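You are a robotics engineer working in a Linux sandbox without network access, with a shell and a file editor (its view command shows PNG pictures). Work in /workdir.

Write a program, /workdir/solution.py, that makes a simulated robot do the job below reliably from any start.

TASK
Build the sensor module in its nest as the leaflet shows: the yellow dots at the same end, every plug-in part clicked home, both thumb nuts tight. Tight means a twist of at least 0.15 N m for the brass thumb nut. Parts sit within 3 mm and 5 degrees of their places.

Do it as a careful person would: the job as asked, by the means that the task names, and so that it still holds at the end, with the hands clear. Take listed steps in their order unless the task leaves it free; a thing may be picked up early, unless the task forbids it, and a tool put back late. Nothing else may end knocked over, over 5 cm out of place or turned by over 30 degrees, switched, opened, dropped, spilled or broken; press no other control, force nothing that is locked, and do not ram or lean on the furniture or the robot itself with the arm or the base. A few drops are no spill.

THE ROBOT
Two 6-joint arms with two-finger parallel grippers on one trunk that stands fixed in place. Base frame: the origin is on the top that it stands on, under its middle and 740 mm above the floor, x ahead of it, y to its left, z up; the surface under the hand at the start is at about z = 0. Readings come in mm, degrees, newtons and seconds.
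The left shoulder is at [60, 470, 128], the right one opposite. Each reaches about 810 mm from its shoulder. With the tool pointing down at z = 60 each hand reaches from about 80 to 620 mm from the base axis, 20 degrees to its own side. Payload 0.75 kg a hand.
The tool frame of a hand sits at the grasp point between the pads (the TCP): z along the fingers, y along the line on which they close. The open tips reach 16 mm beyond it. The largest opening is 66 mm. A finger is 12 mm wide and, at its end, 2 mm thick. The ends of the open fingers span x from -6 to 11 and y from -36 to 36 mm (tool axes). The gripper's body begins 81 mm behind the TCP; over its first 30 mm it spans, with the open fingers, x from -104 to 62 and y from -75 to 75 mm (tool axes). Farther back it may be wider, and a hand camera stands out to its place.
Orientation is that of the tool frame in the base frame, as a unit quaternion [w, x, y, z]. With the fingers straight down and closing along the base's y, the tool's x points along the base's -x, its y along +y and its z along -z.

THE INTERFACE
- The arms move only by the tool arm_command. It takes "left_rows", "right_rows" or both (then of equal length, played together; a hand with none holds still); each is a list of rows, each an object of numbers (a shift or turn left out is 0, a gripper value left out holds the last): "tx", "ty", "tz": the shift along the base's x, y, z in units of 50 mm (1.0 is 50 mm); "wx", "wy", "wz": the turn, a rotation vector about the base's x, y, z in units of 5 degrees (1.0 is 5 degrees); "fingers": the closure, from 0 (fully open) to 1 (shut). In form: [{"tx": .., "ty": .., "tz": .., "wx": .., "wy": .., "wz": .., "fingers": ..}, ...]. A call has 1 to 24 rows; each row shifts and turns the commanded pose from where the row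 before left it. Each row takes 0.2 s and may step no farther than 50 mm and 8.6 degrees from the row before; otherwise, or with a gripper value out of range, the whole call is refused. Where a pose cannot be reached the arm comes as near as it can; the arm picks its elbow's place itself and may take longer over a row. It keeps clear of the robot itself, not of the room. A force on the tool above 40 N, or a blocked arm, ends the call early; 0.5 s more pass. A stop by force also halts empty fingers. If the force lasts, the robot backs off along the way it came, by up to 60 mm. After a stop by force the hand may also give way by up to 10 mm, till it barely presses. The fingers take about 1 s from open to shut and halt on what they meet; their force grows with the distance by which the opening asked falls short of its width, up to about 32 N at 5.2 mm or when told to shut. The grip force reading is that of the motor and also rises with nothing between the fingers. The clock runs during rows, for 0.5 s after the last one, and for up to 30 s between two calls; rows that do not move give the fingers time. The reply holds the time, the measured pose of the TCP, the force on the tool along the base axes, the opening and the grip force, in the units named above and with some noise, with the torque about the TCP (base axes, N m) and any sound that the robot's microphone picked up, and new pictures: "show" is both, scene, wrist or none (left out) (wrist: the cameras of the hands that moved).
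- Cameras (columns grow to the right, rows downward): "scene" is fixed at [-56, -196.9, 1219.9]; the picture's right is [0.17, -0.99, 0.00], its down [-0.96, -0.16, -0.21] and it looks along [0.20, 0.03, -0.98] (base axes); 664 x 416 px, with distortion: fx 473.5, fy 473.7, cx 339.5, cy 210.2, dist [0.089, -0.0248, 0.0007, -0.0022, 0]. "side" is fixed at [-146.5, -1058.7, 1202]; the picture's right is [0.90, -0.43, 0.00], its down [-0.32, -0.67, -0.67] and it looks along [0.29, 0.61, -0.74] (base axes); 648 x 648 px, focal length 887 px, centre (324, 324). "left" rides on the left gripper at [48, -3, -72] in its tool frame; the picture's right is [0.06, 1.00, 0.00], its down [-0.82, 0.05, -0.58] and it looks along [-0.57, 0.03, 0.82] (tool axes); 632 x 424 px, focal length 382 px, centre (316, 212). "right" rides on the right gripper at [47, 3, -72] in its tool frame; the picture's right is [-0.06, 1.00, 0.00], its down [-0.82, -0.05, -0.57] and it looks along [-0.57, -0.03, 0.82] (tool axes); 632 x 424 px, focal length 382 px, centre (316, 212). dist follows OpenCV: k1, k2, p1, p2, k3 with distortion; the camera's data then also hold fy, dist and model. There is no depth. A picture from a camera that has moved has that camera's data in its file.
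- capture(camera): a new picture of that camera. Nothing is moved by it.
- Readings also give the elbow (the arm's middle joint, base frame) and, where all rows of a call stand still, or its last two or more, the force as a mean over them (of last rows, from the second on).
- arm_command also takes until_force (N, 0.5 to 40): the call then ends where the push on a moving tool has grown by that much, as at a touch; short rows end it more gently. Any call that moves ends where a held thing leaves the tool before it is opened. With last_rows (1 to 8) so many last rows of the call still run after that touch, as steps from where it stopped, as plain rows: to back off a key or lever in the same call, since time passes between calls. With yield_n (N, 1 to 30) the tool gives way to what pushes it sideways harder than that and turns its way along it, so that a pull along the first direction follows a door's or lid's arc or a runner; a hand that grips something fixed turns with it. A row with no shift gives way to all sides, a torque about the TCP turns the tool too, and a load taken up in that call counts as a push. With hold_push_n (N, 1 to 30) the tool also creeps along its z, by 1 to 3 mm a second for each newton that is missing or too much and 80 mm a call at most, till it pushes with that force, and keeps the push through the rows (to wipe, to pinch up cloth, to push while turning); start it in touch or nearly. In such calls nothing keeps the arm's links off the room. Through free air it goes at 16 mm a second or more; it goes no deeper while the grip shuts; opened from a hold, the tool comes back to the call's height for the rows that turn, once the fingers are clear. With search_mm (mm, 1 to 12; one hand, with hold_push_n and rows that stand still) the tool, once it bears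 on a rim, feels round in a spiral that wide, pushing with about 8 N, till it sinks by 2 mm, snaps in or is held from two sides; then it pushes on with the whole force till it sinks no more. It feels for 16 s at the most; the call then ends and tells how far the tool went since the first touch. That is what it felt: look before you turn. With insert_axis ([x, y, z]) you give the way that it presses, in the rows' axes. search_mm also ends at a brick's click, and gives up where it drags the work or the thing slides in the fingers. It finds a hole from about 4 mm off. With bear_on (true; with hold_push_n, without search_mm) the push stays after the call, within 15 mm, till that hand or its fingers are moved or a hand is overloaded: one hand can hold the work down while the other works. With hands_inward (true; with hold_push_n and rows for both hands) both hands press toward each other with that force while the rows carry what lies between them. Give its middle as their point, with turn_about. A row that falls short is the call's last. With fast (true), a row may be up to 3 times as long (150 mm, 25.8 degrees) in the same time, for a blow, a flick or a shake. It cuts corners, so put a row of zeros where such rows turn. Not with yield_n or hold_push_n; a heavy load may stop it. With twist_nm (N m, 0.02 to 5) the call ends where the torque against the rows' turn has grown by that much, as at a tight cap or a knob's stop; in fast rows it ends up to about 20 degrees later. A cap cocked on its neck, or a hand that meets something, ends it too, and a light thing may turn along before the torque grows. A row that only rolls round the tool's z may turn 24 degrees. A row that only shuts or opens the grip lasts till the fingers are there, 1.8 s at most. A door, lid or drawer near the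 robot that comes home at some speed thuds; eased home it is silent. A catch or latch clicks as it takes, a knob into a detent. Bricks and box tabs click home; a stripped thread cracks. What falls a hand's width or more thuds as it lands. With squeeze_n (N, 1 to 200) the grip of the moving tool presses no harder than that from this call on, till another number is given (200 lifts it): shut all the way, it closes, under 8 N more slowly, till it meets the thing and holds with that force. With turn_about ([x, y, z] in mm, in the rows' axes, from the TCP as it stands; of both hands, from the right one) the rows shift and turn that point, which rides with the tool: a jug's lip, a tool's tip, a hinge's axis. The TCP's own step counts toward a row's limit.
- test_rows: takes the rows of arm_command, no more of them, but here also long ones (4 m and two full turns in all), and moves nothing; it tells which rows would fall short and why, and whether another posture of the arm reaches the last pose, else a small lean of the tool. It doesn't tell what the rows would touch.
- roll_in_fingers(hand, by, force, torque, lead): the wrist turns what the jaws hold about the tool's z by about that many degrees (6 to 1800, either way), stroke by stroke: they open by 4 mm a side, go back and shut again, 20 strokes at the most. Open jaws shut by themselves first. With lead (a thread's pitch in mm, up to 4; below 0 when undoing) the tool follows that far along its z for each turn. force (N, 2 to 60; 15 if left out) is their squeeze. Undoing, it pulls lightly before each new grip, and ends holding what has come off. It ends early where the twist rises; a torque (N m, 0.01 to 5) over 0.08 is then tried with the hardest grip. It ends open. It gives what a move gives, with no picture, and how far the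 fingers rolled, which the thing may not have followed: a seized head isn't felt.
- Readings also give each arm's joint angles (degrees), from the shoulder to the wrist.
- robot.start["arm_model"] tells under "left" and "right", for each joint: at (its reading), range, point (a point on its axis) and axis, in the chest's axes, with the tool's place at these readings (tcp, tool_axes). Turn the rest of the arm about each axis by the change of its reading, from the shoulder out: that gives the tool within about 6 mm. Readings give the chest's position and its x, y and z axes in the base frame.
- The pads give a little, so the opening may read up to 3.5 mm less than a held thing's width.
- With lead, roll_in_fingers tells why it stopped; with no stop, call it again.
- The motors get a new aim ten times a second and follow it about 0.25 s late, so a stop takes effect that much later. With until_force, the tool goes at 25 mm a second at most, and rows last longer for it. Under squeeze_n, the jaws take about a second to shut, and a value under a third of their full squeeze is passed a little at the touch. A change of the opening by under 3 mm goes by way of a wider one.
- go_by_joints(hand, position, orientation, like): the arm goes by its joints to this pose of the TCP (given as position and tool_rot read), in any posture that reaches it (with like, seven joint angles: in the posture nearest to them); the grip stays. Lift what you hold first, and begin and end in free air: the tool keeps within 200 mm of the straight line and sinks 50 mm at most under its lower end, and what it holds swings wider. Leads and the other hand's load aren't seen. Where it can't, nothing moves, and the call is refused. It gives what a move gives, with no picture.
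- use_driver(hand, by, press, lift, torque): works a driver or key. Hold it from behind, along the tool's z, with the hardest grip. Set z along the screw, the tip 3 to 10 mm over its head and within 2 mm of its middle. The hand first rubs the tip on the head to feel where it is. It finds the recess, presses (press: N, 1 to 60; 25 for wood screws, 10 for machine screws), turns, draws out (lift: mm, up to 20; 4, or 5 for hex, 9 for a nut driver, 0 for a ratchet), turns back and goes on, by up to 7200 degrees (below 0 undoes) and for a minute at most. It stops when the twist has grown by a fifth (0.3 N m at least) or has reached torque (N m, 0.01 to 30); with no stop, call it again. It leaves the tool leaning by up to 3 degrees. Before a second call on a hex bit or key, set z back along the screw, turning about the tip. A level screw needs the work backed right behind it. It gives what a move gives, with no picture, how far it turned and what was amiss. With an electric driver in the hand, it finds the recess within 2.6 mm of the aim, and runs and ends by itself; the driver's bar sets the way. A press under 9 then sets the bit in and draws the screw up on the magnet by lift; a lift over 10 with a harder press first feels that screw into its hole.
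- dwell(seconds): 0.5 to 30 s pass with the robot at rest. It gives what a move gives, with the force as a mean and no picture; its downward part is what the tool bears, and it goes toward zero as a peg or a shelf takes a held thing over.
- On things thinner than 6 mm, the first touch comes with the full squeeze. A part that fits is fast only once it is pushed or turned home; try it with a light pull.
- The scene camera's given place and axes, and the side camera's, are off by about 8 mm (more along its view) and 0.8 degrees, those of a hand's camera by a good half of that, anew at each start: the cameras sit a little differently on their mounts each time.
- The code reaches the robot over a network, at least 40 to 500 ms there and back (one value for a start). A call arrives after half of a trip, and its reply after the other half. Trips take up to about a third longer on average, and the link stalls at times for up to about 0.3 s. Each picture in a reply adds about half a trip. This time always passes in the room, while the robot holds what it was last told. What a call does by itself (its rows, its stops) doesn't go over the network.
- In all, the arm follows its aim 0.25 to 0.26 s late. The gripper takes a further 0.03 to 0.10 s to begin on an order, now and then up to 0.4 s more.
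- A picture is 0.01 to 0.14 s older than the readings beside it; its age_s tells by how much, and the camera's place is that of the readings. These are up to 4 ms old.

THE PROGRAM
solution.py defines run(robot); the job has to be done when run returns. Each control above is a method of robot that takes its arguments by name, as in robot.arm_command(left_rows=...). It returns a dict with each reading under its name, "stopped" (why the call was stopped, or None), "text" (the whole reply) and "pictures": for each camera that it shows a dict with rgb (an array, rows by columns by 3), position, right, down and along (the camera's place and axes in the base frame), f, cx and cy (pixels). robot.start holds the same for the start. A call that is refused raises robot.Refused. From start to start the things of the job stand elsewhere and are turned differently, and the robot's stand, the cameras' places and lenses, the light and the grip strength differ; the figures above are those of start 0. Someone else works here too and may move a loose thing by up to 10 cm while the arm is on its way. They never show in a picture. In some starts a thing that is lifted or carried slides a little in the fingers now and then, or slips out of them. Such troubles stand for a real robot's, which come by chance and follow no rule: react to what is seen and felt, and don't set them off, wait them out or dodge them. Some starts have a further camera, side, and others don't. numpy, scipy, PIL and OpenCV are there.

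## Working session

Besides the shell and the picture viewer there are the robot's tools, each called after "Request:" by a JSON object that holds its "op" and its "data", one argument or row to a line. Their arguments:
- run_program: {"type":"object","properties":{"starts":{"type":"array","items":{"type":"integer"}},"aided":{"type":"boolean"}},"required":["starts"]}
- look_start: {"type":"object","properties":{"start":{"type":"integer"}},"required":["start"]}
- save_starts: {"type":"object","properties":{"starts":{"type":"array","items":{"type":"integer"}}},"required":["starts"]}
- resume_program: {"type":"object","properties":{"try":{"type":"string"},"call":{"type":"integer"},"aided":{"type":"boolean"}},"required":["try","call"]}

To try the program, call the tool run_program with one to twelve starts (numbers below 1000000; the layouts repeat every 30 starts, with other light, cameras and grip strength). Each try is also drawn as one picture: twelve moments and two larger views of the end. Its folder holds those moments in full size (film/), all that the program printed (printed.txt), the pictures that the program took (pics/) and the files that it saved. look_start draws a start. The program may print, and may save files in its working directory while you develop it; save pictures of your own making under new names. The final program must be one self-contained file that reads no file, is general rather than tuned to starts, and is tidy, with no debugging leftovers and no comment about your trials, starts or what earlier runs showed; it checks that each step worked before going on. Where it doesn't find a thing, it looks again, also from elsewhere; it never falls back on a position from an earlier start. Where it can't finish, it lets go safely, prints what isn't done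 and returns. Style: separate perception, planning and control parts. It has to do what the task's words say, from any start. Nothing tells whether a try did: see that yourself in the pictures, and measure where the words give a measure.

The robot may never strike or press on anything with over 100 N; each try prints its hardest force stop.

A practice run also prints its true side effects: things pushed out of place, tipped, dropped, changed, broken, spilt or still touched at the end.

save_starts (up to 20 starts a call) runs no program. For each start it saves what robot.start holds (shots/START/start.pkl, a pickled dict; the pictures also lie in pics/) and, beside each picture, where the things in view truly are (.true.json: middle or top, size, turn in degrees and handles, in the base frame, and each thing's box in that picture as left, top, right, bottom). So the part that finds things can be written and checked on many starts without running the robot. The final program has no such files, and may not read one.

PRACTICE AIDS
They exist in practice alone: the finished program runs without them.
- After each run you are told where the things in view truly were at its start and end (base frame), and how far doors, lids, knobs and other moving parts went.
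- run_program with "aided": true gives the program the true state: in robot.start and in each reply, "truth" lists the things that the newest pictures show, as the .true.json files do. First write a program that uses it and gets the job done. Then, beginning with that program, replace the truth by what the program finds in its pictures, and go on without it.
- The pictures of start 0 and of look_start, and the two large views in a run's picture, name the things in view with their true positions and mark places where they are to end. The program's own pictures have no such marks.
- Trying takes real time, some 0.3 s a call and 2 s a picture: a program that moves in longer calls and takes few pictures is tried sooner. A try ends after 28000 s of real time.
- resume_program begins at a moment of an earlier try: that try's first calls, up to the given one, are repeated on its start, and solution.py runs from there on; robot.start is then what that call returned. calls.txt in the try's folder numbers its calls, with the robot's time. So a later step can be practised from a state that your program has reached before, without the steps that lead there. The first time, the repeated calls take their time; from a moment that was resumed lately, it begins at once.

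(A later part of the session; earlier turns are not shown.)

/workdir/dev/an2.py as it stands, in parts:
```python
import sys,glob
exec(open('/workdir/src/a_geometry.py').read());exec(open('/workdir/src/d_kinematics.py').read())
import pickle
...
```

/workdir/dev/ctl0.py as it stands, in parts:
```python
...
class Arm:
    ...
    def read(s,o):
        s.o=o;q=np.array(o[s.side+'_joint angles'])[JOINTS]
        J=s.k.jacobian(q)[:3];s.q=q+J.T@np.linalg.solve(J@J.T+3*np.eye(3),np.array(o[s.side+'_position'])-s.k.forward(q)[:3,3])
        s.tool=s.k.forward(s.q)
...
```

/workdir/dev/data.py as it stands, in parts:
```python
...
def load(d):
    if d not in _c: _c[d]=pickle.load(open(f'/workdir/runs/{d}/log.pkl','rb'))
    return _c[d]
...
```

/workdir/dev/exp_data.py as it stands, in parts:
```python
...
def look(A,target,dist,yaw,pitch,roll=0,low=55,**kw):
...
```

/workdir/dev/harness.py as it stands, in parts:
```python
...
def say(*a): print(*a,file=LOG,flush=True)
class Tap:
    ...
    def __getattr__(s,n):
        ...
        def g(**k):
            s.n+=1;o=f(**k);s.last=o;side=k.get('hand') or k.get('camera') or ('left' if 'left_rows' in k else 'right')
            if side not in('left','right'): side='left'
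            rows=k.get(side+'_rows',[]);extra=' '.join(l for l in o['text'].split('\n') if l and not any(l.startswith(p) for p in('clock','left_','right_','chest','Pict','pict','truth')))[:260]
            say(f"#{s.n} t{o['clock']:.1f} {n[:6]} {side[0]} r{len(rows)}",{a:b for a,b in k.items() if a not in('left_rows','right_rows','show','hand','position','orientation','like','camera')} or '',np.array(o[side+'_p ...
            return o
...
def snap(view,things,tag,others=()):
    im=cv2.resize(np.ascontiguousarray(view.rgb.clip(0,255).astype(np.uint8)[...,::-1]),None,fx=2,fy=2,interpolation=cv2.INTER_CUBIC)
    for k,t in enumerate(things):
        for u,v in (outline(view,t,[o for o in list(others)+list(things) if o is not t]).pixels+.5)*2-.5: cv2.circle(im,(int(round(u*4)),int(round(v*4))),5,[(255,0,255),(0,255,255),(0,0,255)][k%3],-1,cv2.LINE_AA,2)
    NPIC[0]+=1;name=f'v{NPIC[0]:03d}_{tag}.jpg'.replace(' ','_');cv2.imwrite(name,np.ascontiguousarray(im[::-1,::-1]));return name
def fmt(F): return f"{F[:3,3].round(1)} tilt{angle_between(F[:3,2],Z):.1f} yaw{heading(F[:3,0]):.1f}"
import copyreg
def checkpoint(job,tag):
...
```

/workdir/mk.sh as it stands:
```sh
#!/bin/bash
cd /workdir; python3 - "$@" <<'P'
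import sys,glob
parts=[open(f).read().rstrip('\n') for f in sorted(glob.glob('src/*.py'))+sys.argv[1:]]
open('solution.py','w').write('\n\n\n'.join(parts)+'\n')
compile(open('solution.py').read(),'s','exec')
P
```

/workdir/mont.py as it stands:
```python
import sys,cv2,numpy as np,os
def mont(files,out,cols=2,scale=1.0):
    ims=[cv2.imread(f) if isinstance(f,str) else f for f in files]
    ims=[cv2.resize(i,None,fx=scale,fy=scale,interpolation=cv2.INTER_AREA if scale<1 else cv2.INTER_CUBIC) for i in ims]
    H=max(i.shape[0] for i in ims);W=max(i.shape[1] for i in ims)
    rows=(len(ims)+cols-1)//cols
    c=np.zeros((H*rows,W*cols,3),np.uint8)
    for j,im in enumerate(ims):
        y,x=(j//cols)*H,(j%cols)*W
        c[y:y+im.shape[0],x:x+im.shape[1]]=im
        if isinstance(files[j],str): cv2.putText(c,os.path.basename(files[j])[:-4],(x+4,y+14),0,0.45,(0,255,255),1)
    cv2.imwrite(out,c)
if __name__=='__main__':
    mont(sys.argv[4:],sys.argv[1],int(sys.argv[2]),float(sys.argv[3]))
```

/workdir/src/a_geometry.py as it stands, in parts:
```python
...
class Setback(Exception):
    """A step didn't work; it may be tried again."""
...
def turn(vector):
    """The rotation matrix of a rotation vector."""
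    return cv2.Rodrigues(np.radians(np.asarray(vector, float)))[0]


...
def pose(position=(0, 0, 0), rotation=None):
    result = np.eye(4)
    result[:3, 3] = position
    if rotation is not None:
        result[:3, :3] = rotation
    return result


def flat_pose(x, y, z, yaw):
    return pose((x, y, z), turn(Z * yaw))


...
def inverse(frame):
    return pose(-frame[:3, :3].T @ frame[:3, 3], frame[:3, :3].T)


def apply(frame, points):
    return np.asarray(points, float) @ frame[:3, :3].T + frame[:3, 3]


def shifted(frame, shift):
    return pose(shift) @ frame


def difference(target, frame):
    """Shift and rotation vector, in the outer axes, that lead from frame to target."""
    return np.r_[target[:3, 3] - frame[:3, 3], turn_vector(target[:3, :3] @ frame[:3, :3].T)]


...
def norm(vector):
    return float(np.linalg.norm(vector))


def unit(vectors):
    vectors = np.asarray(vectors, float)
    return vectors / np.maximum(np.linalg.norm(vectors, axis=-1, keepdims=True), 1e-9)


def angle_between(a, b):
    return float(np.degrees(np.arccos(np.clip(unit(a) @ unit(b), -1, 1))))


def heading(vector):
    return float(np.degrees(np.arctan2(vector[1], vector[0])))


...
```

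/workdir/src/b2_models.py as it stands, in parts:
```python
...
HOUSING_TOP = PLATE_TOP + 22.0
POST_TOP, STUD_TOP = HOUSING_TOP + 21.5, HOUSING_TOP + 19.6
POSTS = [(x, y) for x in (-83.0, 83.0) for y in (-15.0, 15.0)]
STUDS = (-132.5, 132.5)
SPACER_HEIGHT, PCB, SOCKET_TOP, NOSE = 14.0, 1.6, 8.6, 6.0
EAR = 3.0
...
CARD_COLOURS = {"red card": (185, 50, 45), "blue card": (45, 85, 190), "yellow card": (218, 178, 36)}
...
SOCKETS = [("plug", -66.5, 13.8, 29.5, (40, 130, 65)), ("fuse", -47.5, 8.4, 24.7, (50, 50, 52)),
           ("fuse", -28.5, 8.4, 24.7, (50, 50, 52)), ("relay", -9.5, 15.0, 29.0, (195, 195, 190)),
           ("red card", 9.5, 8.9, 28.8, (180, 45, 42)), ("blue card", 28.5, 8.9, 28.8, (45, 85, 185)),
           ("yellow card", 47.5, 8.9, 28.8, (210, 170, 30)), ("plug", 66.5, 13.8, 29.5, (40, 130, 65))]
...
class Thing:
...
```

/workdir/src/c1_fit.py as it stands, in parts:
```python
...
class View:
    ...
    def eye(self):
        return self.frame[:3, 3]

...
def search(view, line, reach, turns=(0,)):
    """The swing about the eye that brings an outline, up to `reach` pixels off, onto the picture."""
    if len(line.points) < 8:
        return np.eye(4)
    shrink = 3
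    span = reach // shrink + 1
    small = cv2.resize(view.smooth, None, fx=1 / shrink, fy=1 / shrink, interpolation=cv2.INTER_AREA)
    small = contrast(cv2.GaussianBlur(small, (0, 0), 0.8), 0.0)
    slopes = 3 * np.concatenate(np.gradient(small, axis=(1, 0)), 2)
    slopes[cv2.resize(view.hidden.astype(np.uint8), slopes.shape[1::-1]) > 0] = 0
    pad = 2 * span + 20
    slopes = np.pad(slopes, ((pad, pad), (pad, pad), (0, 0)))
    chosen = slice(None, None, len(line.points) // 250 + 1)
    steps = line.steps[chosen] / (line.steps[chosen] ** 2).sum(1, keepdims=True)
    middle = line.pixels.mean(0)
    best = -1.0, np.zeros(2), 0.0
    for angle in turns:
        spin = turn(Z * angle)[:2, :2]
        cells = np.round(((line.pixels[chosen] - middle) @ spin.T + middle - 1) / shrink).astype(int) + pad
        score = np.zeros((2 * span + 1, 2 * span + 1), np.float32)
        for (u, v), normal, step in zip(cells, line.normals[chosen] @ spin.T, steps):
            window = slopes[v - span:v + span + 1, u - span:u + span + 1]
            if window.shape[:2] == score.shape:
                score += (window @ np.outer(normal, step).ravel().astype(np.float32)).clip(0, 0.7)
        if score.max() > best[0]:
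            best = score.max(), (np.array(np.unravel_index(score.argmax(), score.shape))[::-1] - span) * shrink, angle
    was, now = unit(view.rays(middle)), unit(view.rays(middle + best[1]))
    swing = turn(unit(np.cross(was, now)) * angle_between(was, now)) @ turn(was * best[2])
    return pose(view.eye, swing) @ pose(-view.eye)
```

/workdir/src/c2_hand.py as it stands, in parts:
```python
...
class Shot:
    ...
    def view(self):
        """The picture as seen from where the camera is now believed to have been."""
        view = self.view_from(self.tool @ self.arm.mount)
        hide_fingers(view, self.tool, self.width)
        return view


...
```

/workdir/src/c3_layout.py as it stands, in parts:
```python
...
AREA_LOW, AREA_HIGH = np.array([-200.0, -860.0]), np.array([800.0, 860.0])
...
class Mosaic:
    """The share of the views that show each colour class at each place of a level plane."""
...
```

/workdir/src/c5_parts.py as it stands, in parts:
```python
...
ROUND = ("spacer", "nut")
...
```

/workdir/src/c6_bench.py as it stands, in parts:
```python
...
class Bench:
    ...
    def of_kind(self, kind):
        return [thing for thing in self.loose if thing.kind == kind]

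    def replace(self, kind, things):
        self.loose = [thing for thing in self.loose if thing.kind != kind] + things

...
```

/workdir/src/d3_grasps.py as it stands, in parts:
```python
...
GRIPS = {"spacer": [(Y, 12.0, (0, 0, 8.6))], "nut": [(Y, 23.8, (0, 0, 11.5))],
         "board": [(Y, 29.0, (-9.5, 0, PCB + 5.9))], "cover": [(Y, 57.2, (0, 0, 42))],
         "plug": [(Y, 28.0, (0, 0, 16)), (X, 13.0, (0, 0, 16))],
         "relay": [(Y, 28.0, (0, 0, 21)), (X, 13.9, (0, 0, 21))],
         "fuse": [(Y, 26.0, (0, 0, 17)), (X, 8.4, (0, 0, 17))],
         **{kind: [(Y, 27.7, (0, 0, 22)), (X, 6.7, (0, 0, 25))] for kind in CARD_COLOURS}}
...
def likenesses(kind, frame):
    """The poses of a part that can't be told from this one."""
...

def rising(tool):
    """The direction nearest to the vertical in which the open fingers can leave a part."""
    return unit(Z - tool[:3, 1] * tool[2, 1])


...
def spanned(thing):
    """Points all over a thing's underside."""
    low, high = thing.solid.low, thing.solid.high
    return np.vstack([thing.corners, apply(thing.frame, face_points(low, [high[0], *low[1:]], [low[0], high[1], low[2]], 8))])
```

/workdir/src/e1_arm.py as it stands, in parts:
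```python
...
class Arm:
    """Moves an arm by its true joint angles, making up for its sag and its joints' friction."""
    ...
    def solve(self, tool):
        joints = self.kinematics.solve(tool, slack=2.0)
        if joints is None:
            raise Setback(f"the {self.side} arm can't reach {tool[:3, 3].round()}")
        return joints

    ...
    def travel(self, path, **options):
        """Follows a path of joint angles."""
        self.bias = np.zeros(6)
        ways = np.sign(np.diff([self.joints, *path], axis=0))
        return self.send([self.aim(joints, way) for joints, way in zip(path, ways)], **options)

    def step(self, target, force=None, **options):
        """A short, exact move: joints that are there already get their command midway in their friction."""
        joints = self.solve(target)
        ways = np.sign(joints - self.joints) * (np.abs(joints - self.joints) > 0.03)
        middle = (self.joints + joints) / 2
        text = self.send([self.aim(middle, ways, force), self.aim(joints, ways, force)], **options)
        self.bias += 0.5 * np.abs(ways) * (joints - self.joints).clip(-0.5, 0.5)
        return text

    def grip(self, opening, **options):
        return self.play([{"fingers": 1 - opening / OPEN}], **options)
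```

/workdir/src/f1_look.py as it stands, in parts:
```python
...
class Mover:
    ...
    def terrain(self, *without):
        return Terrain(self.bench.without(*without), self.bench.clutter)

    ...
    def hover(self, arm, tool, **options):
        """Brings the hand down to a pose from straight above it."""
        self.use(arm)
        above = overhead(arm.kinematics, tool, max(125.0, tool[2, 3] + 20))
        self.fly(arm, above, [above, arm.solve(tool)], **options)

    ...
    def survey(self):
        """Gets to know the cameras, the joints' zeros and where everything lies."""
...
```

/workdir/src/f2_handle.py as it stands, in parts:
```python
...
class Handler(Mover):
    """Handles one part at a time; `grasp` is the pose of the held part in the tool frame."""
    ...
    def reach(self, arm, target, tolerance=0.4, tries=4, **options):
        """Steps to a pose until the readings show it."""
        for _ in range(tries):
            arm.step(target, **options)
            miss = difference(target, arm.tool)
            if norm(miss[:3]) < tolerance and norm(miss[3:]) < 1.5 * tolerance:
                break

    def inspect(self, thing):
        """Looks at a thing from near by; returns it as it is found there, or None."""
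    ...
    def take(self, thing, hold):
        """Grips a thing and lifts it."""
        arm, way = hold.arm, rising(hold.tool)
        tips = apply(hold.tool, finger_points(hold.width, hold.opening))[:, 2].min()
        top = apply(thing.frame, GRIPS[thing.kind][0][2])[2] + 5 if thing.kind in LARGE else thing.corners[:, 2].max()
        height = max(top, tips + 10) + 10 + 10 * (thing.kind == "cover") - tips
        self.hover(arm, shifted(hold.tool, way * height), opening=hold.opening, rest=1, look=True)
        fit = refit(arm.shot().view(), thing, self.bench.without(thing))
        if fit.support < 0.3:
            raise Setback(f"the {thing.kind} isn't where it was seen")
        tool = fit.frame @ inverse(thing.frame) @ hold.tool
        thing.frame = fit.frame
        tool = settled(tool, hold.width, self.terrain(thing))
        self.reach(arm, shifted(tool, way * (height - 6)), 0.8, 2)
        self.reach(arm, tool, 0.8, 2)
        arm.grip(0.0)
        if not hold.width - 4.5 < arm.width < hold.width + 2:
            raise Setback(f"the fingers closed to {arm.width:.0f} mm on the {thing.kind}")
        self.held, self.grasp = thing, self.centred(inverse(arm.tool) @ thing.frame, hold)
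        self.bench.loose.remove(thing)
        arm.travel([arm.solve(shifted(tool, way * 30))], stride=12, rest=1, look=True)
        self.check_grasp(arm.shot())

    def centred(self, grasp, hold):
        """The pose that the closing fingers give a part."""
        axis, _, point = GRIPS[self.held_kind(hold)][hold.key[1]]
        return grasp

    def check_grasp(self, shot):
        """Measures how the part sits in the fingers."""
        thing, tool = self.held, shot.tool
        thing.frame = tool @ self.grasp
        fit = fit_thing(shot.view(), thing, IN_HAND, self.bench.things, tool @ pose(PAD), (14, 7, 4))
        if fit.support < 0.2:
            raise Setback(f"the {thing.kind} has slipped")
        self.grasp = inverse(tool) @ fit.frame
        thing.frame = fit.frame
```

```bash
cd /workdir && python3 - <<'E'
s=open('dev/harness.py').read()
a=s.index('import copyreg')
s=s[:a]+'''class Pk(pickle.Pickler):
    def persistent_id(s,o): return o.__name__ if isinstance(o,type) and globals().get(o.__name__) is o and o.__module__==Tap.__module__ else None
class Un(pickle.Unpickler):
    def persistent_load(s,n): return globals()[n]
def checkpoint(job,tag):
    Pk(open(f'ck_{job.robot.n}.pkl','wb')).dump(job);say('CHECKPOINT',job.robot.n,tag)
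def restore(robot,path):
    job=Un(open(path,'rb')).load();tap=job.robot;tap._r=robot;tap.start=tap.last=robot.start;tap.Refused=robot.Refused;return job
'''
open('dev/harness.py','w').write(s)
E
cat runs/013_start7/log.txt | cut -c1-170; tail -24 runs/013_start5/log.txt | cut -c1-120; head -5 runs/013_start7/calls.txt | cut -c1-200
```

```text
#1 t0.8 go_by_ l r0  [296.  332.2 327.5] w 65.9 F [ 2. -2.  0.]  
#2 t2.7 arm_co l r6  [280.7 575.4 302. ] w 65.9 F [11.  4.  7.]  left joints allow a turn about the tool's z of: [170.0, -170.0]
#3 t3.5 go_by_ r r0  [ 396.  -470.1  204.3] w 65.9 F [-3. -0. -3.]  
#4 t5.1 arm_co r r5  [ 283.7 -573.8  299.4] w 65.9 F [ 1. -0. -7.]  right joints allow a turn about the tool's z of: [170.0, -170.0]
#5 t6.0 arm_co l r1  [279.5 576.2 301.5] w 65.9 F [6. 2. 3.]  left joints allow a turn about the tool's z of: [170.0, -170.0]
#6 t7.2 arm_co l r3  [192.3 584.8 296.5] w 65.9 F [8. 6. 6.]  left joints allow a turn about the tool's z of: [170.0, -170.0]
#7 t8.6 arm_co l r4  [319.8 580.4 304.7] w 65.9 F [-11.  -3.  -7.]  left joints allow a turn about the tool's z of: [170.0, -170.0]
#8 t10.3 arm_co l r5  [338.5 434.6 302.7] w 65.9 F [14. -0.  8.]  left joints allow a turn about the tool's z of: [170.0, -170.0]
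#9 t11.8 arm_co l r4  [222.1 408.2 294.4] w 65.9 F [10. -2.  5.]  left joints allow a turn about the tool's z of: [170.0, -170.0]
#10 t13.5 arm_co l r5  [296.6 285.6 297. ] w 65.9 F [-9.  9. -8.]  left joints allow a turn about the tool's z of: [170.0, -170.0]
#11 t15.1 arm_co l r5  [193.1 179.6 293.1] w 65.9 F [-5. 13. -9.]  left joints allow a turn about the tool's z of: [170.0, -170.0]
#12 t16.8 arm_co l r5  [ 76.4 296.7 296.6] w 65.9 F [  2. -11.   5.]  left joints allow a turn about the tool's z of: [170.0, -170.0]
#13 t20.6 arm_co l r14  [280.6 575.9 304.2] w 65.9 F [-10.  -5.  -9.]  left joints allow a turn about the tool's z of: [170.0, -170.0]
#14 t21.4 arm_co r r1  [ 281.5 -575.5  302.9] w 65.9 F [ 4. -1. -2.]  right joints allow a turn about the tool's z of: [170.0, -170.0]
#15 t22.6 arm_co r r3  [ 196.1 -584.1  296.3] w 65.9 F [ 9. -6.  6.]  right joints allow a turn about the tool's z of: [170.0, -170.0]
#16 t24.1 arm_co r r4  [ 320.8 -575.5  304.2] w 65.9 F [-12.   3.  -8.]  right joints allow a turn about the tool's z of: [170.0, -170.0]
#17 t25.7 arm_co r r5  [ 340.7 -432.4  305.3] w 65.9 F [-11.  -1. -10.]  right joints allow a turn about the tool's z of: [170.0, -170.0]
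#18 t27.2 arm_co r r4  [ 224.9 -403.7  298.7] w 65.9 F [11.  2.  6.]  right joints allow a turn about the tool's z of: [170.0, -170.0]
#19 t28.9 arm_co r r5  [ 297.2 -286.6  299. ] w 65.9 F [-10.  -9.  -8.]  right joints allow a turn about the tool's z of: [170.0, -170.0]
#20 t30.5 arm_co r r5  [ 193.4 -175.8  297.6] w 65.9 F [ -5. -12. -12.]  right joints allow a turn about the tool's z of: [170.0, -170.0]
#21 t32.2 arm_co r r5  [  75.1 -295.5  297.3] w 65.9 F [ 2. 11.  7.]  right joints allow a turn about the tool's z of: [170.0, -170.0]
#22 t37.4 arm_co r r9  [243.  -10.5 254.9] w 65.9 F [ -9. -23. -12.]  right joints allow a turn about the tool's z of: [170.0, -170.0]
#23 t40.9 arm_co r r12  [179.5  57.1 212.9] w 65.9 F [ 6. 24.  7.]  right joints allow a turn about the tool's z of: [80.0, -270.0]
#24 t46.6 arm_co r r23  [321.4   1.5 215.7] w 65.9 F [-13. -23. -11.]  right joints allow a turn about the tool's z of: [270.0, -70.0]
#25 t52.3 arm_co r r23  [ 279.6 -585.6  300.3] w 65.9 F [12. -4.  6.]  right joints allow a turn about the tool's z of: [170.0, -170.0]
#26 t55.4 arm_co l r12  [228.  203.2 257.9] w 65.9 F [ 1. -1.  7.]  left joints allow a turn about the tool's z of: [170.0, -170.0]
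#27 t58.9 arm_co l r12  [321.7 131.  231.1] w 65.9 F [-12.  13.  -7.]  left joints allow a turn about the tool's z of: [70.0, -270.0]
#28 t64.8 arm_co l r23  [215.2 115.  221.9] w 65.9 F [  7. -13.   4.]  left joints allow a turn about the tool's z of: [270.0, -70.0]
cpu 13.168858082
mast [  0.   0. 600.] [0. 0. 0.] tilt0.0 yaw0.0 0.0 9999
arm base [ 18. 470.  80.] [ 60. 470.   0.] tilt0.0 yaw0.0 0.0 9999
arm base [  18. -470.   80.] [  60. -470.    0.] tilt0.0 yaw0.0 0.0 9999
nest [267.2 103.8  24.2] [267.2 103.8   0. ] tilt0.0 yaw-89.9 0.0 9999
leaflet [591.6  48.9 130. ] [497.1  58.8   0. ] tilt0.0 yaw-6.0 0.0 9999
tray [308.3 432.1   8. ] [233.9 356.5   0. ] tilt0.0 yaw0.2 0.0 9999
board [ 103.9 -201.     4.7] [ 103.9 -201.     0.4] tilt0.4 yaw100.2 0.0 9999
cover [ 345.3 -299.3   27.5] [ 345.3 -299.3    0. ] tilt0.0 yaw88.7 0.0 9999
red card [234.1 357.   23.5] [234.1 357.    8. ] tilt0.1 yaw91.0 0.17 363
blue card [294.2 507.   23.5] [294.2 507.    8. ] tilt0.0 yaw90.7 0.15 882
plug [161.5 280.1  11.5] [161.5 280.1  -0.1] tilt0.0 yaw29.1 0.23 337
plug [360.  440.2  19.5] [360.  440.2   8. ] tilt0.0 yaw92.4 0.13 366
yellow card [234.  456.2  23.5] [234.  456.2   8. ] tilt0.1 yaw89.6 0.19 360
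fuse [400.8 246.2   4.1] [391.8 254.8   4.1] tilt90.0 yaw117.9 0.26 372
nut [389.4 476.2  15.9] [389.4 476.2   8. ] tilt0.1 yaw0.0 0.16 374
nut [433.5 421.5  11.9] [425.6 421.2  11.9] tilt90.0 yaw1.9 0.23 393
fuse [386.4  46.6   4.1] [374.   45.3   4.1] tilt90.0 yaw-159.9 0.25 460
relay [146.2 206.1  15.5] [146.2 206.1  -0. ] tilt0.3 yaw167.9 0.07 361
spacer [ 92.3 351.4   7. ] [ 92.3 351.4   0. ] tilt0.0 yaw0.0 0.07 366
spacer [226.2 580.5   7. ] [226.2 580.5   0. ] tilt0.0 yaw0.0 0.07 369
spacer [288.9 563.    7. ] [288.9 563.    0. ] tilt0.0 yaw0.0 0.07 371
spacer [153. 638.   7.] [153. 638.   0.] tilt0.0 yaw0.0 0.06 373
relay [429.3 813.2  15.5] [429.3 813.2  -0. ] tilt0.0 yaw30.0 0.33 1123
mast [  0.   0. 600.] [0. 0. 0.] tilt0.0 yaw0.0 0.0 9999
arm base [ 18. 470.  80.] [ 60. 470.   0.] tilt0.0 yaw0.0 0.0 9999
arm base [  18. -470.   80.] [  60. -470.    0.] tilt0.0 yaw0.0 0.0 9999
nest [277.3   0.1  24.2] [277.3   0.1   0. ] tilt0.0 yaw-90.1 0.0 9999
leaflet [623.9 -31.6 130. ] [529.  -26.6   0. ] tilt0.0 yaw-3.0 0.0 9999
tray [321.  330.2   8. ] [246.2 255.    0. ] tilt0.0 yaw-0.0 0.0 9999
board [ 106.8 -293.1   12.4] [ 107.2 -293.     8.1] tilt5.7 yaw-161.4 0.0 9999
cover [ 486.8 -363.6   27.5] [ 486.8 -363.6    0. ] tilt0.0 yaw4.4 0.0 9999
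red card [246.9 255.4  23.5] [246.9 255.4   8. ] tilt0.0 yaw88.5 0.18 356
blue card [307.  405.1  23.5] [307.  405.1   8. ] tilt0.0 yaw90.1 0.13 365
plug [306.8 305.1  19.5] [306.8 305.    8. ] tilt0.1 yaw90.3 0.15 353
plug [389.2 468.8   6.5] [391.6 457.6   6.5] tilt90.0 yaw-25.7 0.14 374
yellow card [246.  355.3  23.5] [246.  355.3   8. ] tilt0.1 yaw88.9 0.23 357
fuse [216.3 486.1   4.2] [203.8 485.1   4.2] tilt90.0 yaw92.3 0.39 366
nut [483.2 342.    7.9] [483.2 342.   -0. ] tilt0.0 yaw0.0 0.2 412
fuse [474.4  52.8   4.1] [463.9  59.5   4.1] tilt90.0 yaw-172.2 0.24 522
nut [580.3 222.9   7.9] [580.3 222.9  -0. ] tilt0.0 yaw0.0 0.23 536
relay [317.2 470.7   6.9] [317.8 455.2   6.9] tilt90.0 yaw94.8 0.08 368
spacer [ 87.4 227.2   7. ] [ 87.4 227.2   0. ] tilt0.0 yaw0.0 0.08 371
spacer [259.8 492.    7. ] [259.8 492.    0. ] tilt0.0 yaw0.0 0.08 371
spacer [390.6 -66.1   7. ] [390.6 -66.1   0. ] tilt0.0 yaw-0.0 0.1 373
spacer [438.5 389.6   6. ] [431.5 389.8   6. ] tilt90.0 yaw-1.1 0.11 387
spacer [ 320.1 -699.5    6.1] [ 327.  -700.9    6.1] tilt90.0 yaw167.5 0.2 462
spacer [ 352.8 -697.7    6. ] [ 358.9 -701.1    6. ] tilt90.0 yaw150.5 0.26 466
1 0.8 s go_by_joints
2 2.7 s arm_command
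3 3.5 s go_by_joints
4 5.1 s arm_command
5 6.0 s arm_command
```

```bash
cd /workdir && python3 - <<'E'
s=open('src/e1_arm.py').read()
s=s.replace('''    def step(self, target, force=None, **options):''','''    def step(self, target, force=None, free=True, **options):''')
s=s.replace("self.bias += 0.5 * np.abs(ways)","self.bias += 0.5 * free * np.abs(ways)")
open('src/e1_arm.py','w').write(s)
s=open('src/a_geometry.py').read()
s=s.replace('''def heading(''','''def swing(a, b):
    """The least rotation that takes the direction a to the direction b."""
    return turn(unit(np.cross(a, b)) * angle_between(a, b))


def heading(''')
open('src/a_geometry.py','w').write(s)
s=open('src/c1_fit.py').read()
s=s.replace('''    swing = turn(unit(np.cross(was, now)) * angle_between(was, now)) @ turn(was * best[2])
    return pose(view.eye, swing) @ pose(-view.eye)''','''    return pose(view.eye, swing(was, now) @ turn(was * best[2])) @ pose(-view.eye)''')
open('src/c1_fit.py','w').write(s)
s=open('src/d3_grasps.py').read()
s=s.replace('''def rising(tool):''','''def nearest_likeness(kind, goal, frame):
    """Of the poses that look like the goal, the one turned most like the frame."""
    best = max(likenesses(kind, goal), key=lambda other: np.sum(other[:3, :3] * frame[:3, :3]))
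    return best @ flat_pose(0, 0, 0, heading(frame[:3, 0] @ best[:3, :3])) if kind in ROUND else best


def pinched(kind, grasp):
    """A part's pose in the tool frame after the closing fingers have centred it."""
    across = grasp[1, :3]
    face = across * [1, 1, 0] if kind in ROUND else across * (np.abs(across) == np.abs(across).max())
    point = np.array(GRIPS[kind][0][2], float)
    return pose(apply(grasp, point) * [1, 0, 1], grasp[:3, :3] @ swing(face, across)) @ pose(-point)


def rising(tool):''')
s+='''

def free_spots(bench, terrain, count=4):
    """Bare places on the bench, with the most room around them, that lie apart from each other."""
    step = int(Mosaic.CELL)
    bare = ndimage.binary_closing(bench.bare, np.ones((3, 3))) & (terrain.layers[0, ::step, ::step] == 0)
    room = ndimage.distance_transform_edt(bare) * step
    places = np.stack(np.indices(room.shape), -1) * step + AREA_LOW
    reaches = np.array([np.linalg.norm(places - shoulder[:2], axis=2) for shoulder in bench.shoulders])
    room[(reaches.min(0) < 250) | (reaches.min(0) > 540) | (places[..., 0] < 60) | (places[..., 0] > 480)] = 0
    spots = []
    for number in range(count):
        liking = np.minimum(room, 70) - 0.02 * np.abs(reaches.min(0) - 380)
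        liking -= 0.5 * (reaches.max(0) - 560).clip(0) if number < 2 else 0.1 * (reaches[0] - 480).clip(0)
        cell = np.unravel_index(np.where(room > 28, liking, -np.inf).argmax(), room.shape)
        if room[cell] > 28:
            spots.append(places[cell])
            room[np.linalg.norm(places - places[cell], axis=2) < 110] = 0
    return spots


@dataclass
class Seat:
    """Where a part belongs: its pose on the thing that takes it, and how far above that they first meet."""
    kind: str
    on: str
    frame: np.ndarray
    entry: float


def leaflet_steps():
    """The seats in the leaflet's order; of two like parts, the one that is harder to get at comes first."""
    sockets = {kind: [Seat(kind, "board", pose((x, 0, SOCKET_TOP - NOSE)), NOSE) for other, x, *_ in SOCKETS if other == kind]
               for kind, *_ in SOCKETS}
    return [*(Seat("spacer", "nest", pose((x, y, HOUSING_TOP)), POST_TOP - HOUSING_TOP) for x, y in POSTS),
            Seat("board", "nest", pose(Z * (HOUSING_TOP + SPACER_HEIGHT)), POST_TOP - HOUSING_TOP - SPACER_HEIGHT),
            *(sockets[kind][0] for kind in (*CARD_COLOURS, "relay")), *sockets["fuse"][::-1], *sockets["plug"],
            Seat("cover", "nest", pose(Z * HOUSING_TOP), STUD_TOP - HOUSING_TOP),
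            *(Seat("nut", "nest", pose((x, 0, HOUSING_TOP + EAR)), STUD_TOP - HOUSING_TOP - EAR) for x in STUDS)]
'''
open('src/d3_grasps.py','w').write(s)
s=open('src/f2_handle.py').read()
s=s.replace("self.centred(inverse(arm.tool) @ thing.frame, hold)","pinched(thing.kind, inverse(arm.tool) @ thing.frame)")
a=s.index("    def centred");b=s.index("    def check_grasp")
s=s[:a]+s[b:]
s+='''
    def tool_for(self, goal, like):
        """The tool's pose, near a planned one, that gives the held part a pose."""
        return nearest_likeness(self.held.kind, goal, like @ self.grasp) @ inverse(self.grasp)

    def carry(self, arm, tool):
        """Takes the held part to a pose of the tool and looks."""
        self.hover(arm, tool, carried=apply(self.grasp, spanned(Thing(self.held.kind, np.eye(4)))[::3]), rest=1, look=True)
        shot = arm.shot()
        self.check_grasp(shot)
        return shot

    def let_go(self, arm, opening):
        """Opens the fingers and lifts them off."""
        thing, self.held = self.held, None
        thing.frame = arm.tool @ self.grasp
        arm.grip(opening)
        arm.travel([arm.solve(shifted(arm.tool, rising(arm.tool) * 28))], stride=12, rest=1, look=True)
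        return thing

    def put_down(self, move):
        """Stands the held part on the bench."""
        arm = move.give.arm
        self.carry(arm, shifted(self.tool_for(move.goal, move.give.tool), Z * 20))
        tool = self.tool_for(move.goal, arm.tool)
        self.reach(arm, shifted(tool, Z * 3), 0.8, 2)
        arm.step(shifted(tool, -Z * 1.5), free=False)
        thing = self.let_go(arm, move.give.opening)
        thing.frame = nearest_likeness(thing.kind, move.goal, thing.frame)
        self.bench.loose.append(thing)
        return thing

    def line_up(self, move, seat, base):
        """Brings the held part over its seat; returns the tool's pose with the part home, as seen from there."""
        arm = move.give.arm
        goal = base.frame @ seat.frame
        shot = self.carry(arm, shifted(self.tool_for(goal, move.give.tool), Z * (seat.entry + 12)))
        fit = fit_thing(shot.view(), base, (2, 2, 1, 0.4, 0.4, 0.6), [*self.bench.things, self.held], pose(goal[:3, 3]), (16, 8, 4))
        if fit.support < 0.25:
            raise Setback(f"the {base.kind} isn't seen under the {seat.kind}")
        return self.tool_for(fit.frame @ seat.frame, arm.tool)

    def slide_in(self, arm, tool, entry):
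        """Lowers the held part till it has entered its seat, trying around the place if it bears on a rim."""
        for aside in (0, 0, *range(1, 13)):
            aim = shifted(tool, (aside > 0) * (0.9 if aside < 7 else 1.8) * turn(Z * 120 * aside + Z * 60 * (aside // 4))[:, 0])
            self.reach(arm, shifted(aim, Z * (entry + 2.0)), 0.35)
            for _ in range(2):
                arm.step(shifted(aim, Z * (entry - 3.5)), free=False)
                if arm.tool[2, 3] < tool[2, 3] + entry - 2.0:
                    return shifted(tool, (arm.tool - tool)[:3, 3] * [1, 1, 0])
        raise Setback(f"the {self.held.kind} doesn't go in")
'''
open('src/f2_handle.py','w').write(s)
E
cat > dev/spy.py <<'E'
def _spy():
    g=globals();ft=g['fit_thing'];depth=[0]
    def fit_thing(view,thing,spread,others=(),pivot=None,reaches=(12,6,4)):
        f=ft(view,thing,spread,others,pivot,reaches);caller=sys._getframe(1).f_code.co_name
        if caller not in('identify','locate','refit'):
            pv=pose(thing.middle) if pivot is None else pivot;d=difference(inverse(pv)@f.frame@inverse(thing.frame)@pv,np.eye(4))
            say('  fit',caller,thing.kind,f'sup{f.support:.2f} n{f.count}',d,snap(view,[Thing(thing.kind,f.frame)],caller+'_'+thing.kind,[o for o in others if o is not thing]))
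        return f
    g['fit_thing']=fit_thing;rf=g['refit']
    def refit(view,thing,others,*a):
        f=rf(view,thing,others,*a);say('  refit',thing.kind,f'sup{f.support:.2f} n{f.count}',Thing(thing.kind,f.frame).middle-thing.middle,fmt(f.frame),snap(view,[Thing(thing.kind,f.frame)],'refit_'+thing.kind,others));return f
    g['refit']=refit;st=Arm.step
    def step(s,target,*a,**k):
        t=st(s,target,*a,**k);say('     miss',difference(s.tool,target));return t
    Arm.step=step;pm=g['plan_move']
    def plan_move(*a,**k):
        t=time.process_time();m=pm(*a,**k);say('  plan',m.take.key,'final' if m.final else fmt(m.goal),f'cost{m.take.cost:.1f}+{m.give.cost:.1f} open{m.take.opening:.0f},{m.give.opening:.0f} tilt{angle_between(m.take.tool[:3,2],-Z):.0f},{angle_between(m.give.tool[:3,2],-Z):.0f} cpu{time.process_time()-t:.1f}');return m
    g['plan_move']=plan_move
_spy()
def true(job,kind,near):
    T=[t for t in job.robot.last.get('truth',[]) if kind.split()[0] in t['name']]
    if T: t=min(T,key=lambda t:norm(np.array(t['centre'])-near));say('  TRUE',t['centre'],'tilt',t['tilt'],'yaw',t['yaw'],t['foot_top_z'])
E
sed -i "s/any(l.startswith(p) for p in('clock',/any(l.startswith(p) for p in('left joints allow','right joints allow','clock',/" dev/harness.py
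cat > dev/exp_a.py <<'E'
RESUME=None
def one(m,seat):
    b=m.bench;base=b.nest if seat.on=='nest' else [t for t in b.built if t.kind=='board'][0];goal=base.frame@seat.frame
    thing=min(b.of_kind(seat.kind),key=lambda t:t.doubt+.2*(t.frame[2,2]<.9)+min(t.seen_from,1000)/2000)
    for k in range(4):
        thing=m.inspect(thing);say('  inspected',thing.kind,fmt(thing.frame),round(thing.doubt,2));true(m,thing.kind,thing.middle)
        T=m.terrain(thing);move=plan_move(m.arms,thing,goal,T,free_spots(b,T))
        m.take(thing,move.take);true(m,thing.kind,thing.middle)
        if move.final: break
        thing=m.put_down(move)
    arm=move.give.arm;tool=m.line_up(move,seat,base);tool=m.slide_in(arm,tool,seat.entry)
    arm.step(shifted(tool,-Z*1.0),free=False)
    if seat.on=='board':
        for F in (3,6,9,12,16,20):
            t=arm.step(shifted(tool,(arm.tool-tool)[:3,3]*[1,1,0]),force=-Z*F,free=False)
            if 'click' in t: break
        arm.step(arm.tool,free=False)
    thing=m.let_go(arm,move.give.opening);thing.frame=goal;b.built.append(thing);true(m,thing.kind,thing.middle)
    fit_thing(arm.shot().view(),thing,(2,2,3,2,2,2),b.things)
def run(robot):
    if RESUME: m=restore(robot,RESUME)
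    else: m=Handler(Tap(robot));m.survey();m.done=0;checkpoint(m,'survey')
    try:
        for seat in leaflet_steps()[m.done:9]:
            say('=====',seat.kind);one(m,seat);m.done+=1;checkpoint(m,seat.kind)
    except Exception as e: say(traceback.format_exc());print(repr(e))
    print('done',m.done)
E
./mk.sh dev/harness.py dev/spy.py dev/exp_a.py
```

```text
(no output)
```

Request:
{"op": "run_program", "data": {
  "starts": [7,4],
  "aided": true
}}

```text
start 7: the program ran to its end; ended at 206 s after 108 calls; force stops 0; side effects: none; picture: runs/014_start7/film.png
truly, at the start (base frame, mm): circuit board middle [107.0, -205.0, 5.0], turned 100.0 degrees; clear cover middle [348.0, -303.0, 28.0], turned -91.0 degrees; spacer middle [158.0, 641.0, 7.0], turned -118.0 degrees; spacer middle [95.0, 346.0, 7.0], turned -66.0 degrees; spacer middle [231.0, 583.0, 7.0], turned -100.0 degrees; spacer middle [294.0, 564.0, 7.0], turned -123.0 degrees; terminal plug middle [366.0, 439.0, 20.0], turned -88.0 degrees; blade fuse middle [405.0, 242.0, 5.0], turned -43.0 degrees; blade fuse middle [390.0, 42.0, 5.0], turned 5.0 degrees; relay middle [150.0, 202.0, 16.0], turned -10.0 degrees; red sensor card middle [240.0, 355.0, 25.0], turned -90.0 degrees; blue sensor card middle [300.0, 505.0, 25.0], turned -90.0 degrees; yellow sensor card middle [240.0, 455.0, 25.0], turned -90.0 degrees; terminal plug middle [165.0, 278.0, 12.0], turned 29.0 degrees; brass thumb nut middle [396.0, 475.0, 16.0], turned -90.0 degrees; brass thumb nut middle [440.0, 420.0, 12.0], turned -84.0 degrees
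truly, at the end (base frame, mm): circuit board middle [107.0, -205.0, 5.0], turned 100.0 degrees; clear cover middle [348.0, -303.0, 28.0], turned -91.0 degrees; spacer middle [254.0, 182.0, 35.0], turned 81.0 degrees; spacer middle [285.0, 182.0, 35.0], turned -93.0 degrees; spacer middle [222.0, 657.0, 7.0], turned -100.0 degrees; spacer middle [255.0, 16.0, 35.0], turned 68.0 degrees; terminal plug middle [366.0, 439.0, 20.0], turned -88.0 degrees; blade fuse middle [405.0, 242.0, 5.0], turned -43.0 degrees; blade fuse middle [390.0, 42.0, 5.0], turned 5.0 degrees; relay middle [150.0, 202.0, 16.0], turned -10.0 degrees; red sensor card middle [240.0, 355.0, 25.0], turned -90.0 degrees; blue sensor card middle [300.0, 505.0, 25.0], turned -90.0 degrees; yellow sensor card middle [240.0, 455.0, 25.0], turned -90.0 degrees; terminal plug middle [165.0, 278.0, 12.0], turned 29.0 degrees; brass thumb nut middle [396.0, 475.0, 16.0], turned -90.0 degrees; brass thumb nut middle [440.0, 420.0, 12.0], turned -84.0 degrees
Setback("the spacer isn't where it was seen")
done 3

start 4: the program ran to its end; ended at 162 s after 82 calls; force stops 0; side effects: none; picture: runs/014_start4/film.png
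truly, at the start (base frame, mm): circuit board middle [44.0, -223.0, 7.0], turned 26.0 degrees; clear cover middle [473.0, -395.0, 28.0], turned 0.0 degrees; spacer middle [334.0, -41.0, 7.0], turned -155.0 degrees; spacer middle [292.0, 520.0, 7.0], turned 117.0 degrees; spacer middle [182.0, -21.0, 7.0], turned -134.0 degrees; spacer middle [110.0, 50.0, 7.0], turned 40.0 degrees; terminal plug middle [131.0, 330.0, 12.0], turned 131.0 degrees; blade fuse middle [355.0, 390.0, 13.0], turned 108.0 degrees; blade fuse middle [394.0, 132.0, 5.0], turned 42.0 degrees; relay middle [515.0, 471.0, 16.0], turned 93.0 degrees; red sensor card middle [240.0, 255.0, 25.0], turned -90.0 degrees; blue sensor card middle [300.0, 405.0, 25.0], turned -90.0 degrees; yellow sensor card middle [240.0, 355.0, 25.0], turned -90.0 degrees; terminal plug middle [161.0, 237.0, 12.0], turned -7.0 degrees; brass thumb nut middle [409.0, 363.0, 16.0], turned 61.0 degrees; brass thumb nut middle [331.0, 326.0, 16.0], turned -68.0 degrees
truly, at the end (base frame, mm): circuit board middle [44.0, -223.0, 7.0], turned 26.0 degrees; clear cover middle [473.0, -395.0, 28.0], turned 0.0 degrees; spacer middle [255.0, -82.0, 35.0], turned 111.0 degrees; spacer middle [240.0, 581.0, 7.0], turned 117.0 degrees; spacer middle [254.0, 84.0, 35.0], turned 146.0 degrees; spacer middle [284.0, 84.0, 35.0], turned 69.0 degrees; terminal plug middle [131.0, 330.0, 12.0], turned 131.0 degrees; blade fuse middle [355.0, 390.0, 13.0], turned 108.0 degrees; blade fuse middle [394.0, 132.0, 5.0], turned 42.0 degrees; relay middle [515.0, 471.0, 16.0], turned 93.0 degrees; red sensor card middle [240.0, 255.0, 25.0], turned -90.0 degrees; blue sensor card middle [300.0, 405.0, 25.0], turned -90.0 degrees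; yellow sensor card middle [240.0, 355.0, 25.0], turned -90.0 degrees; terminal plug middle [161.0, 237.0, 12.0], turned -7.0 degrees; brass thumb nut middle [409.0, 363.0, 16.0], turned 61.0 degrees; brass thumb nut middle [331.0, 326.0, 16.0], turned -68.0 degrees
Setback("the spacer isn't where it was seen")
done 3
```

```bash
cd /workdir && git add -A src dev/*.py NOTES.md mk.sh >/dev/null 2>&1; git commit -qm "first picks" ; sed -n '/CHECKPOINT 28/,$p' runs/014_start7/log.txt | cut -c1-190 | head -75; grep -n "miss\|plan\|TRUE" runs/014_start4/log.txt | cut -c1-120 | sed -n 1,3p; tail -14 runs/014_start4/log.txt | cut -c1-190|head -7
```

```text
CHECKPOINT 28 survey
===== spacer
#29 t74.1 arm_co l r18  [189.8 621.7 154.5] w 65.9 F [8. 8. 5.]  
  inspected spacer [155. 639.   0.] tilt0.0 yaw0.0 0.06
  TRUE [158.0, 641.0, 7.0] tilt 0 yaw -118.0 [0.0, 14.0]
  plan ('left', 0, np.int64(20)) final cost1.0+1.6 open26,26 tilt20,20 cpu0.2
#30 t78.5 arm_co l r17  [163.7 647.4  37.3] w 26.0 F [2. 0. 7.]  
  refit spacer sup0.78 n85 [-1.67 -0.17  0.06] [153.4 638.8   0.1] tilt0.1 yaw0.0 v001_refit_spacer.jpg
#31 t79.6 arm_co l r2  [161.5 647.7  32. ] w 26.0 F [2. 0. 6.]  
     miss [-0.69  0.64  0.5  -0.16 -0.01  0.04]
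#32 t80.7 arm_co l r2  [160.9 646.9  30.9] w 26.0 F [ 4. 10. -3.]  
     miss [-1.29 -0.19 -0.62 -0.1  -0.01  0.12]
#33 t81.6 arm_co l r2  [162.  647.9  17.3] w 26.0 F [0. 2. 7.]  
     miss [-0.16  0.82  1.49  0.32 -0.29 -0.08]
#34 t82.6 arm_co l r2  [162.7 647.1  15.6] w 26.0 F [-6. -9.  1.]  
     miss [ 0.59  0.05 -0.15 -0.03 -0.01  0.  ]
#35 t83.8 arm_co l r1  [162.9 647.2  15.6] w 10.6 F [-4. -3.  4.]  
#36 t85.5 arm_co l r5  [161.6 647.   44.6] w 10.6 F [ 0.  1. -9.]  
  fit check_grasp spacer sup0.46 n49 [ 0.14  0.02 -0.13  0.04  0.44  0.12] v002_check_grasp_spacer.jpg
  TRUE [157.0, 640.0, 36.0] tilt 0 yaw -118.0 [29.0, 43.0]
#37 t91.1 arm_co l r24  [248.2 178.1 125.5] w 10.6 F [-4. 10. -3.]  
#38 t92.3 arm_co l r3  [249.3 174.3  76. ] w 10.6 F [ 1. -1.  6.]  
  fit check_grasp spacer sup0.34 n49 [ 0.21 -0.   -0.27 -0.    0.73 -0.01] v003_check_grasp_spacer.jpg
  fit line_up nest sup0.74 n694 [ 0.66  0.55  1.24  0.14 -0.43  0.08] v004_line_up_nest.jpg
#39 t93.6 arm_co l r2  [249.2 175.3  65.5] w 10.6 F [ 0. -1.  4.]  
     miss [-0.39  0.45 -1.04  0.03 -0.01 -0.18]
#40 t94.6 arm_co l r2  [250.8 175.   66.5] w 10.6 F [-5.  6. -5.]  
     miss [ 1.17  0.18 -0.06  0.03  0.1   0.4 ]
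#41 t95.6 arm_co l r2  [249.8 174.5  66.7] w 10.6 F [  6. -12.  -0.]  
     miss [ 0.19 -0.34  0.13  0.08  0.22 -0.17]
#42 t96.7 arm_co l r2  [249.8 175.3  66.3] w 10.6 F [  7. -14.  -1.]  
     miss [ 0.22  0.45 -0.26  0.24  0.05 -0.  ]
#43 t97.7 arm_co l r2  [248.9 174.8  61.6] w 10.6 F [ 0. -3.  6.]  
     miss [-0.66 -0.06  0.51 -0.26 -0.23 -0.06]
#44 t98.7 arm_co l r2  [248.5 175.   44. ] w 10.6 F [ 0. -4. 13.]  
     miss [-0.37  0.15  1.93 -0.26 -0.06 -0.15]
#45 t100.5 arm_co l r1  [248.5 175.1  44.1] w 25.6 F [ 2. -5.  1.]  
#46 t102.2 arm_co l r5  [248.4 175.5  70.7] w 25.6 F [  1.  -0. -10.]  
  TRUE [254.0, 183.0, 35.0] tilt 0 yaw 81.0 [28.0, 42.0]
  fit one spacer sup0.69 n77 [-0.55  0.27  1.04 -0.6   0.2   0.  ] v005_one_spacer.jpg
CHECKPOINT 46 spacer
===== spacer
#47 t104.7 arm_co l r9  [127.8 345.4 154.6] w 65.7 F [  3. -11.   1.]  
  inspected spacer [ 93. 350.   0.] tilt0.0 yaw0.0 0.07
  TRUE [95.0, 346.0, 7.0] tilt 0 yaw -66.0 [0.0, 14.0]
  plan ('left', 0, np.int64(30)) [104.  88.   0.] tilt0.0 yaw0.0 cost3.6+1.4 open26,26 tilt30,30 cpu1.3
#48 t109.0 arm_co l r11  [ 92.  336.4  36.8] w 25.6 F [ 1. -1.  6.]  
  refit spacer sup0.85 n46 [-0.31  0.53  0.07] [ 92.6 350.5   0.1] tilt0.0 yaw-0.0 v006_refit_spacer.jpg
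#49 t110.2 arm_co l r2  [ 91.8 337.4  30.4] w 25.6 F [ 0. -2.  7.]  
     miss [ 0.04  0.09  0.46 -0.09 -0.09 -0.14]
#50 t111.2 arm_co l r2  [ 92.  337.4  14.4] w 25.6 F [-2. -2.  7.]  
     miss [0.29 0.05 0.65 0.06 0.01 0.11]
#51 t112.2 arm_co l r1  [ 92.5 338.   13.7] w 10.8 F [ 1. -4. 10.]  
#52 t113.6 arm_co l r4  [ 91.6 337.4  43.4] w 10.8 F [  1.   1. -11.]  
  fit check_grasp spacer sup0.78 n36 [ 0.28  0.01 -0.3   0.01  0.02  0.03] v007_check_grasp_spacer.jpg
  TRUE [95.0, 346.0, 37.0] tilt 0 yaw -66.0 [30.0, 44.0]
#53 t118.2 arm_co l r19  [113.3  83.8  33.5] w 10.8 F [ 2. -3.  6.]  
  fit check_grasp spacer sup0.64 n36 [-0.04 -0.   -0.14 -0.    0.01 -0.01] v008_check_grasp_spacer.jpg
#54 t119.3 arm_co l r2  [112.8  83.7  15.9] w 10.8 F [-1.  4.  3.]  
     miss [-0.08  0.59 -1.34  0.08  0.35  0.16]
#55 t120.3 arm_co l r2  [113.   82.2  16.8] w 10.8 F [ 0. -0. -8.]  
     miss [ 0.15 -0.88 -0.48  0.19 -0.17  0.2 ]
#56 t121.3 arm_co l r2  [113.4  82.1  15.2] w 10.8 F [ 3. -5.  9.]  
     miss [ 0.5  -0.98  2.43 -0.1   0.18  0.01]
#57 t123.2 arm_co l r1  [113.1  81.8  15.4] w 25.8 F [-1.  3.  0.]  
#58 t124.8 arm_co l r5  [112.5  83.4  43.8] w 25.8 F [-2.  1. -9.]  
#59 t127.3 arm_co l r9  [ 67.8  97.9 154. ] w 65.7 F [  1. -16.   2.]  
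  inspected spacer [103.9  87.7   0. ] tilt0.0 yaw0.0 0.08
  TRUE [106.0, 84.0, 7.0] tilt 0 yaw 20.0 [0.0, 14.0]
  plan ('left', 0, np.int64(0)) final cost0.0+2.5 open26,26 tilt0,0 cpu0.4
#60 t130.6 arm_co l r10  [109.6  84.1  41.5] w 25.8 F [-0. -3.  6.]  
  refit spacer sup0.68 n91 [ 0.68 -0.47  0.19] [104.6  87.2   0.2] tilt0.0 yaw-0.0 v009_refit_spacer.jpg
#61 t131.8 arm_co l r2  [108.4  83.4  35.4] w 25.8 F [ 2. -3.  7.]  
     miss [ 1.94 -0.58  2.03 -0.23 -0.01  0.12]
#62 t132.8 arm_co l r2  [106.8  83.8  33.5] w 25.8 F [ 1. -2.  6.]  
33:  TRUE [182.0, -21.0, 7.0] tilt 0 yaw -134.0 [0.0, 14.0]
34:  plan ('left', 0, np.int64(0)) final cost0.0+2.5 open26,26 tilt0,0 cpu0.4
38:     miss [-1.2   0.5  -0.28  0.19  0.03 -0.08]
  plan ('left', 0, np.int64(10)) final cost0.2+2.7 open26,26 tilt10,10 cpu0.2
#82 t161.9 arm_co l r6  [296.8 519.8  42.8] w 25.9 F [3. 0. 8.]  
  refit spacer sup0.00 n76 [0.01 0.   0.  ] [292.7 519.4   0. ] tilt0.0 yaw-0.0 v016_refit_spacer.jpg
Traceback (most recent call last):
  File "solution.py", line 1890, in run
    say('=====',seat.kind);one(m,seat);m.done+=1;checkpoint(m,seat.kind)
```

```bash
cd /workdir && mkdir -p bak && cp -r src bak/src01
cd runs/014_start7 && python3 ../../mont.py /tmp/a.png 2 0.6 v001* v003* v004* v005*
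```

```text
(no output)
```

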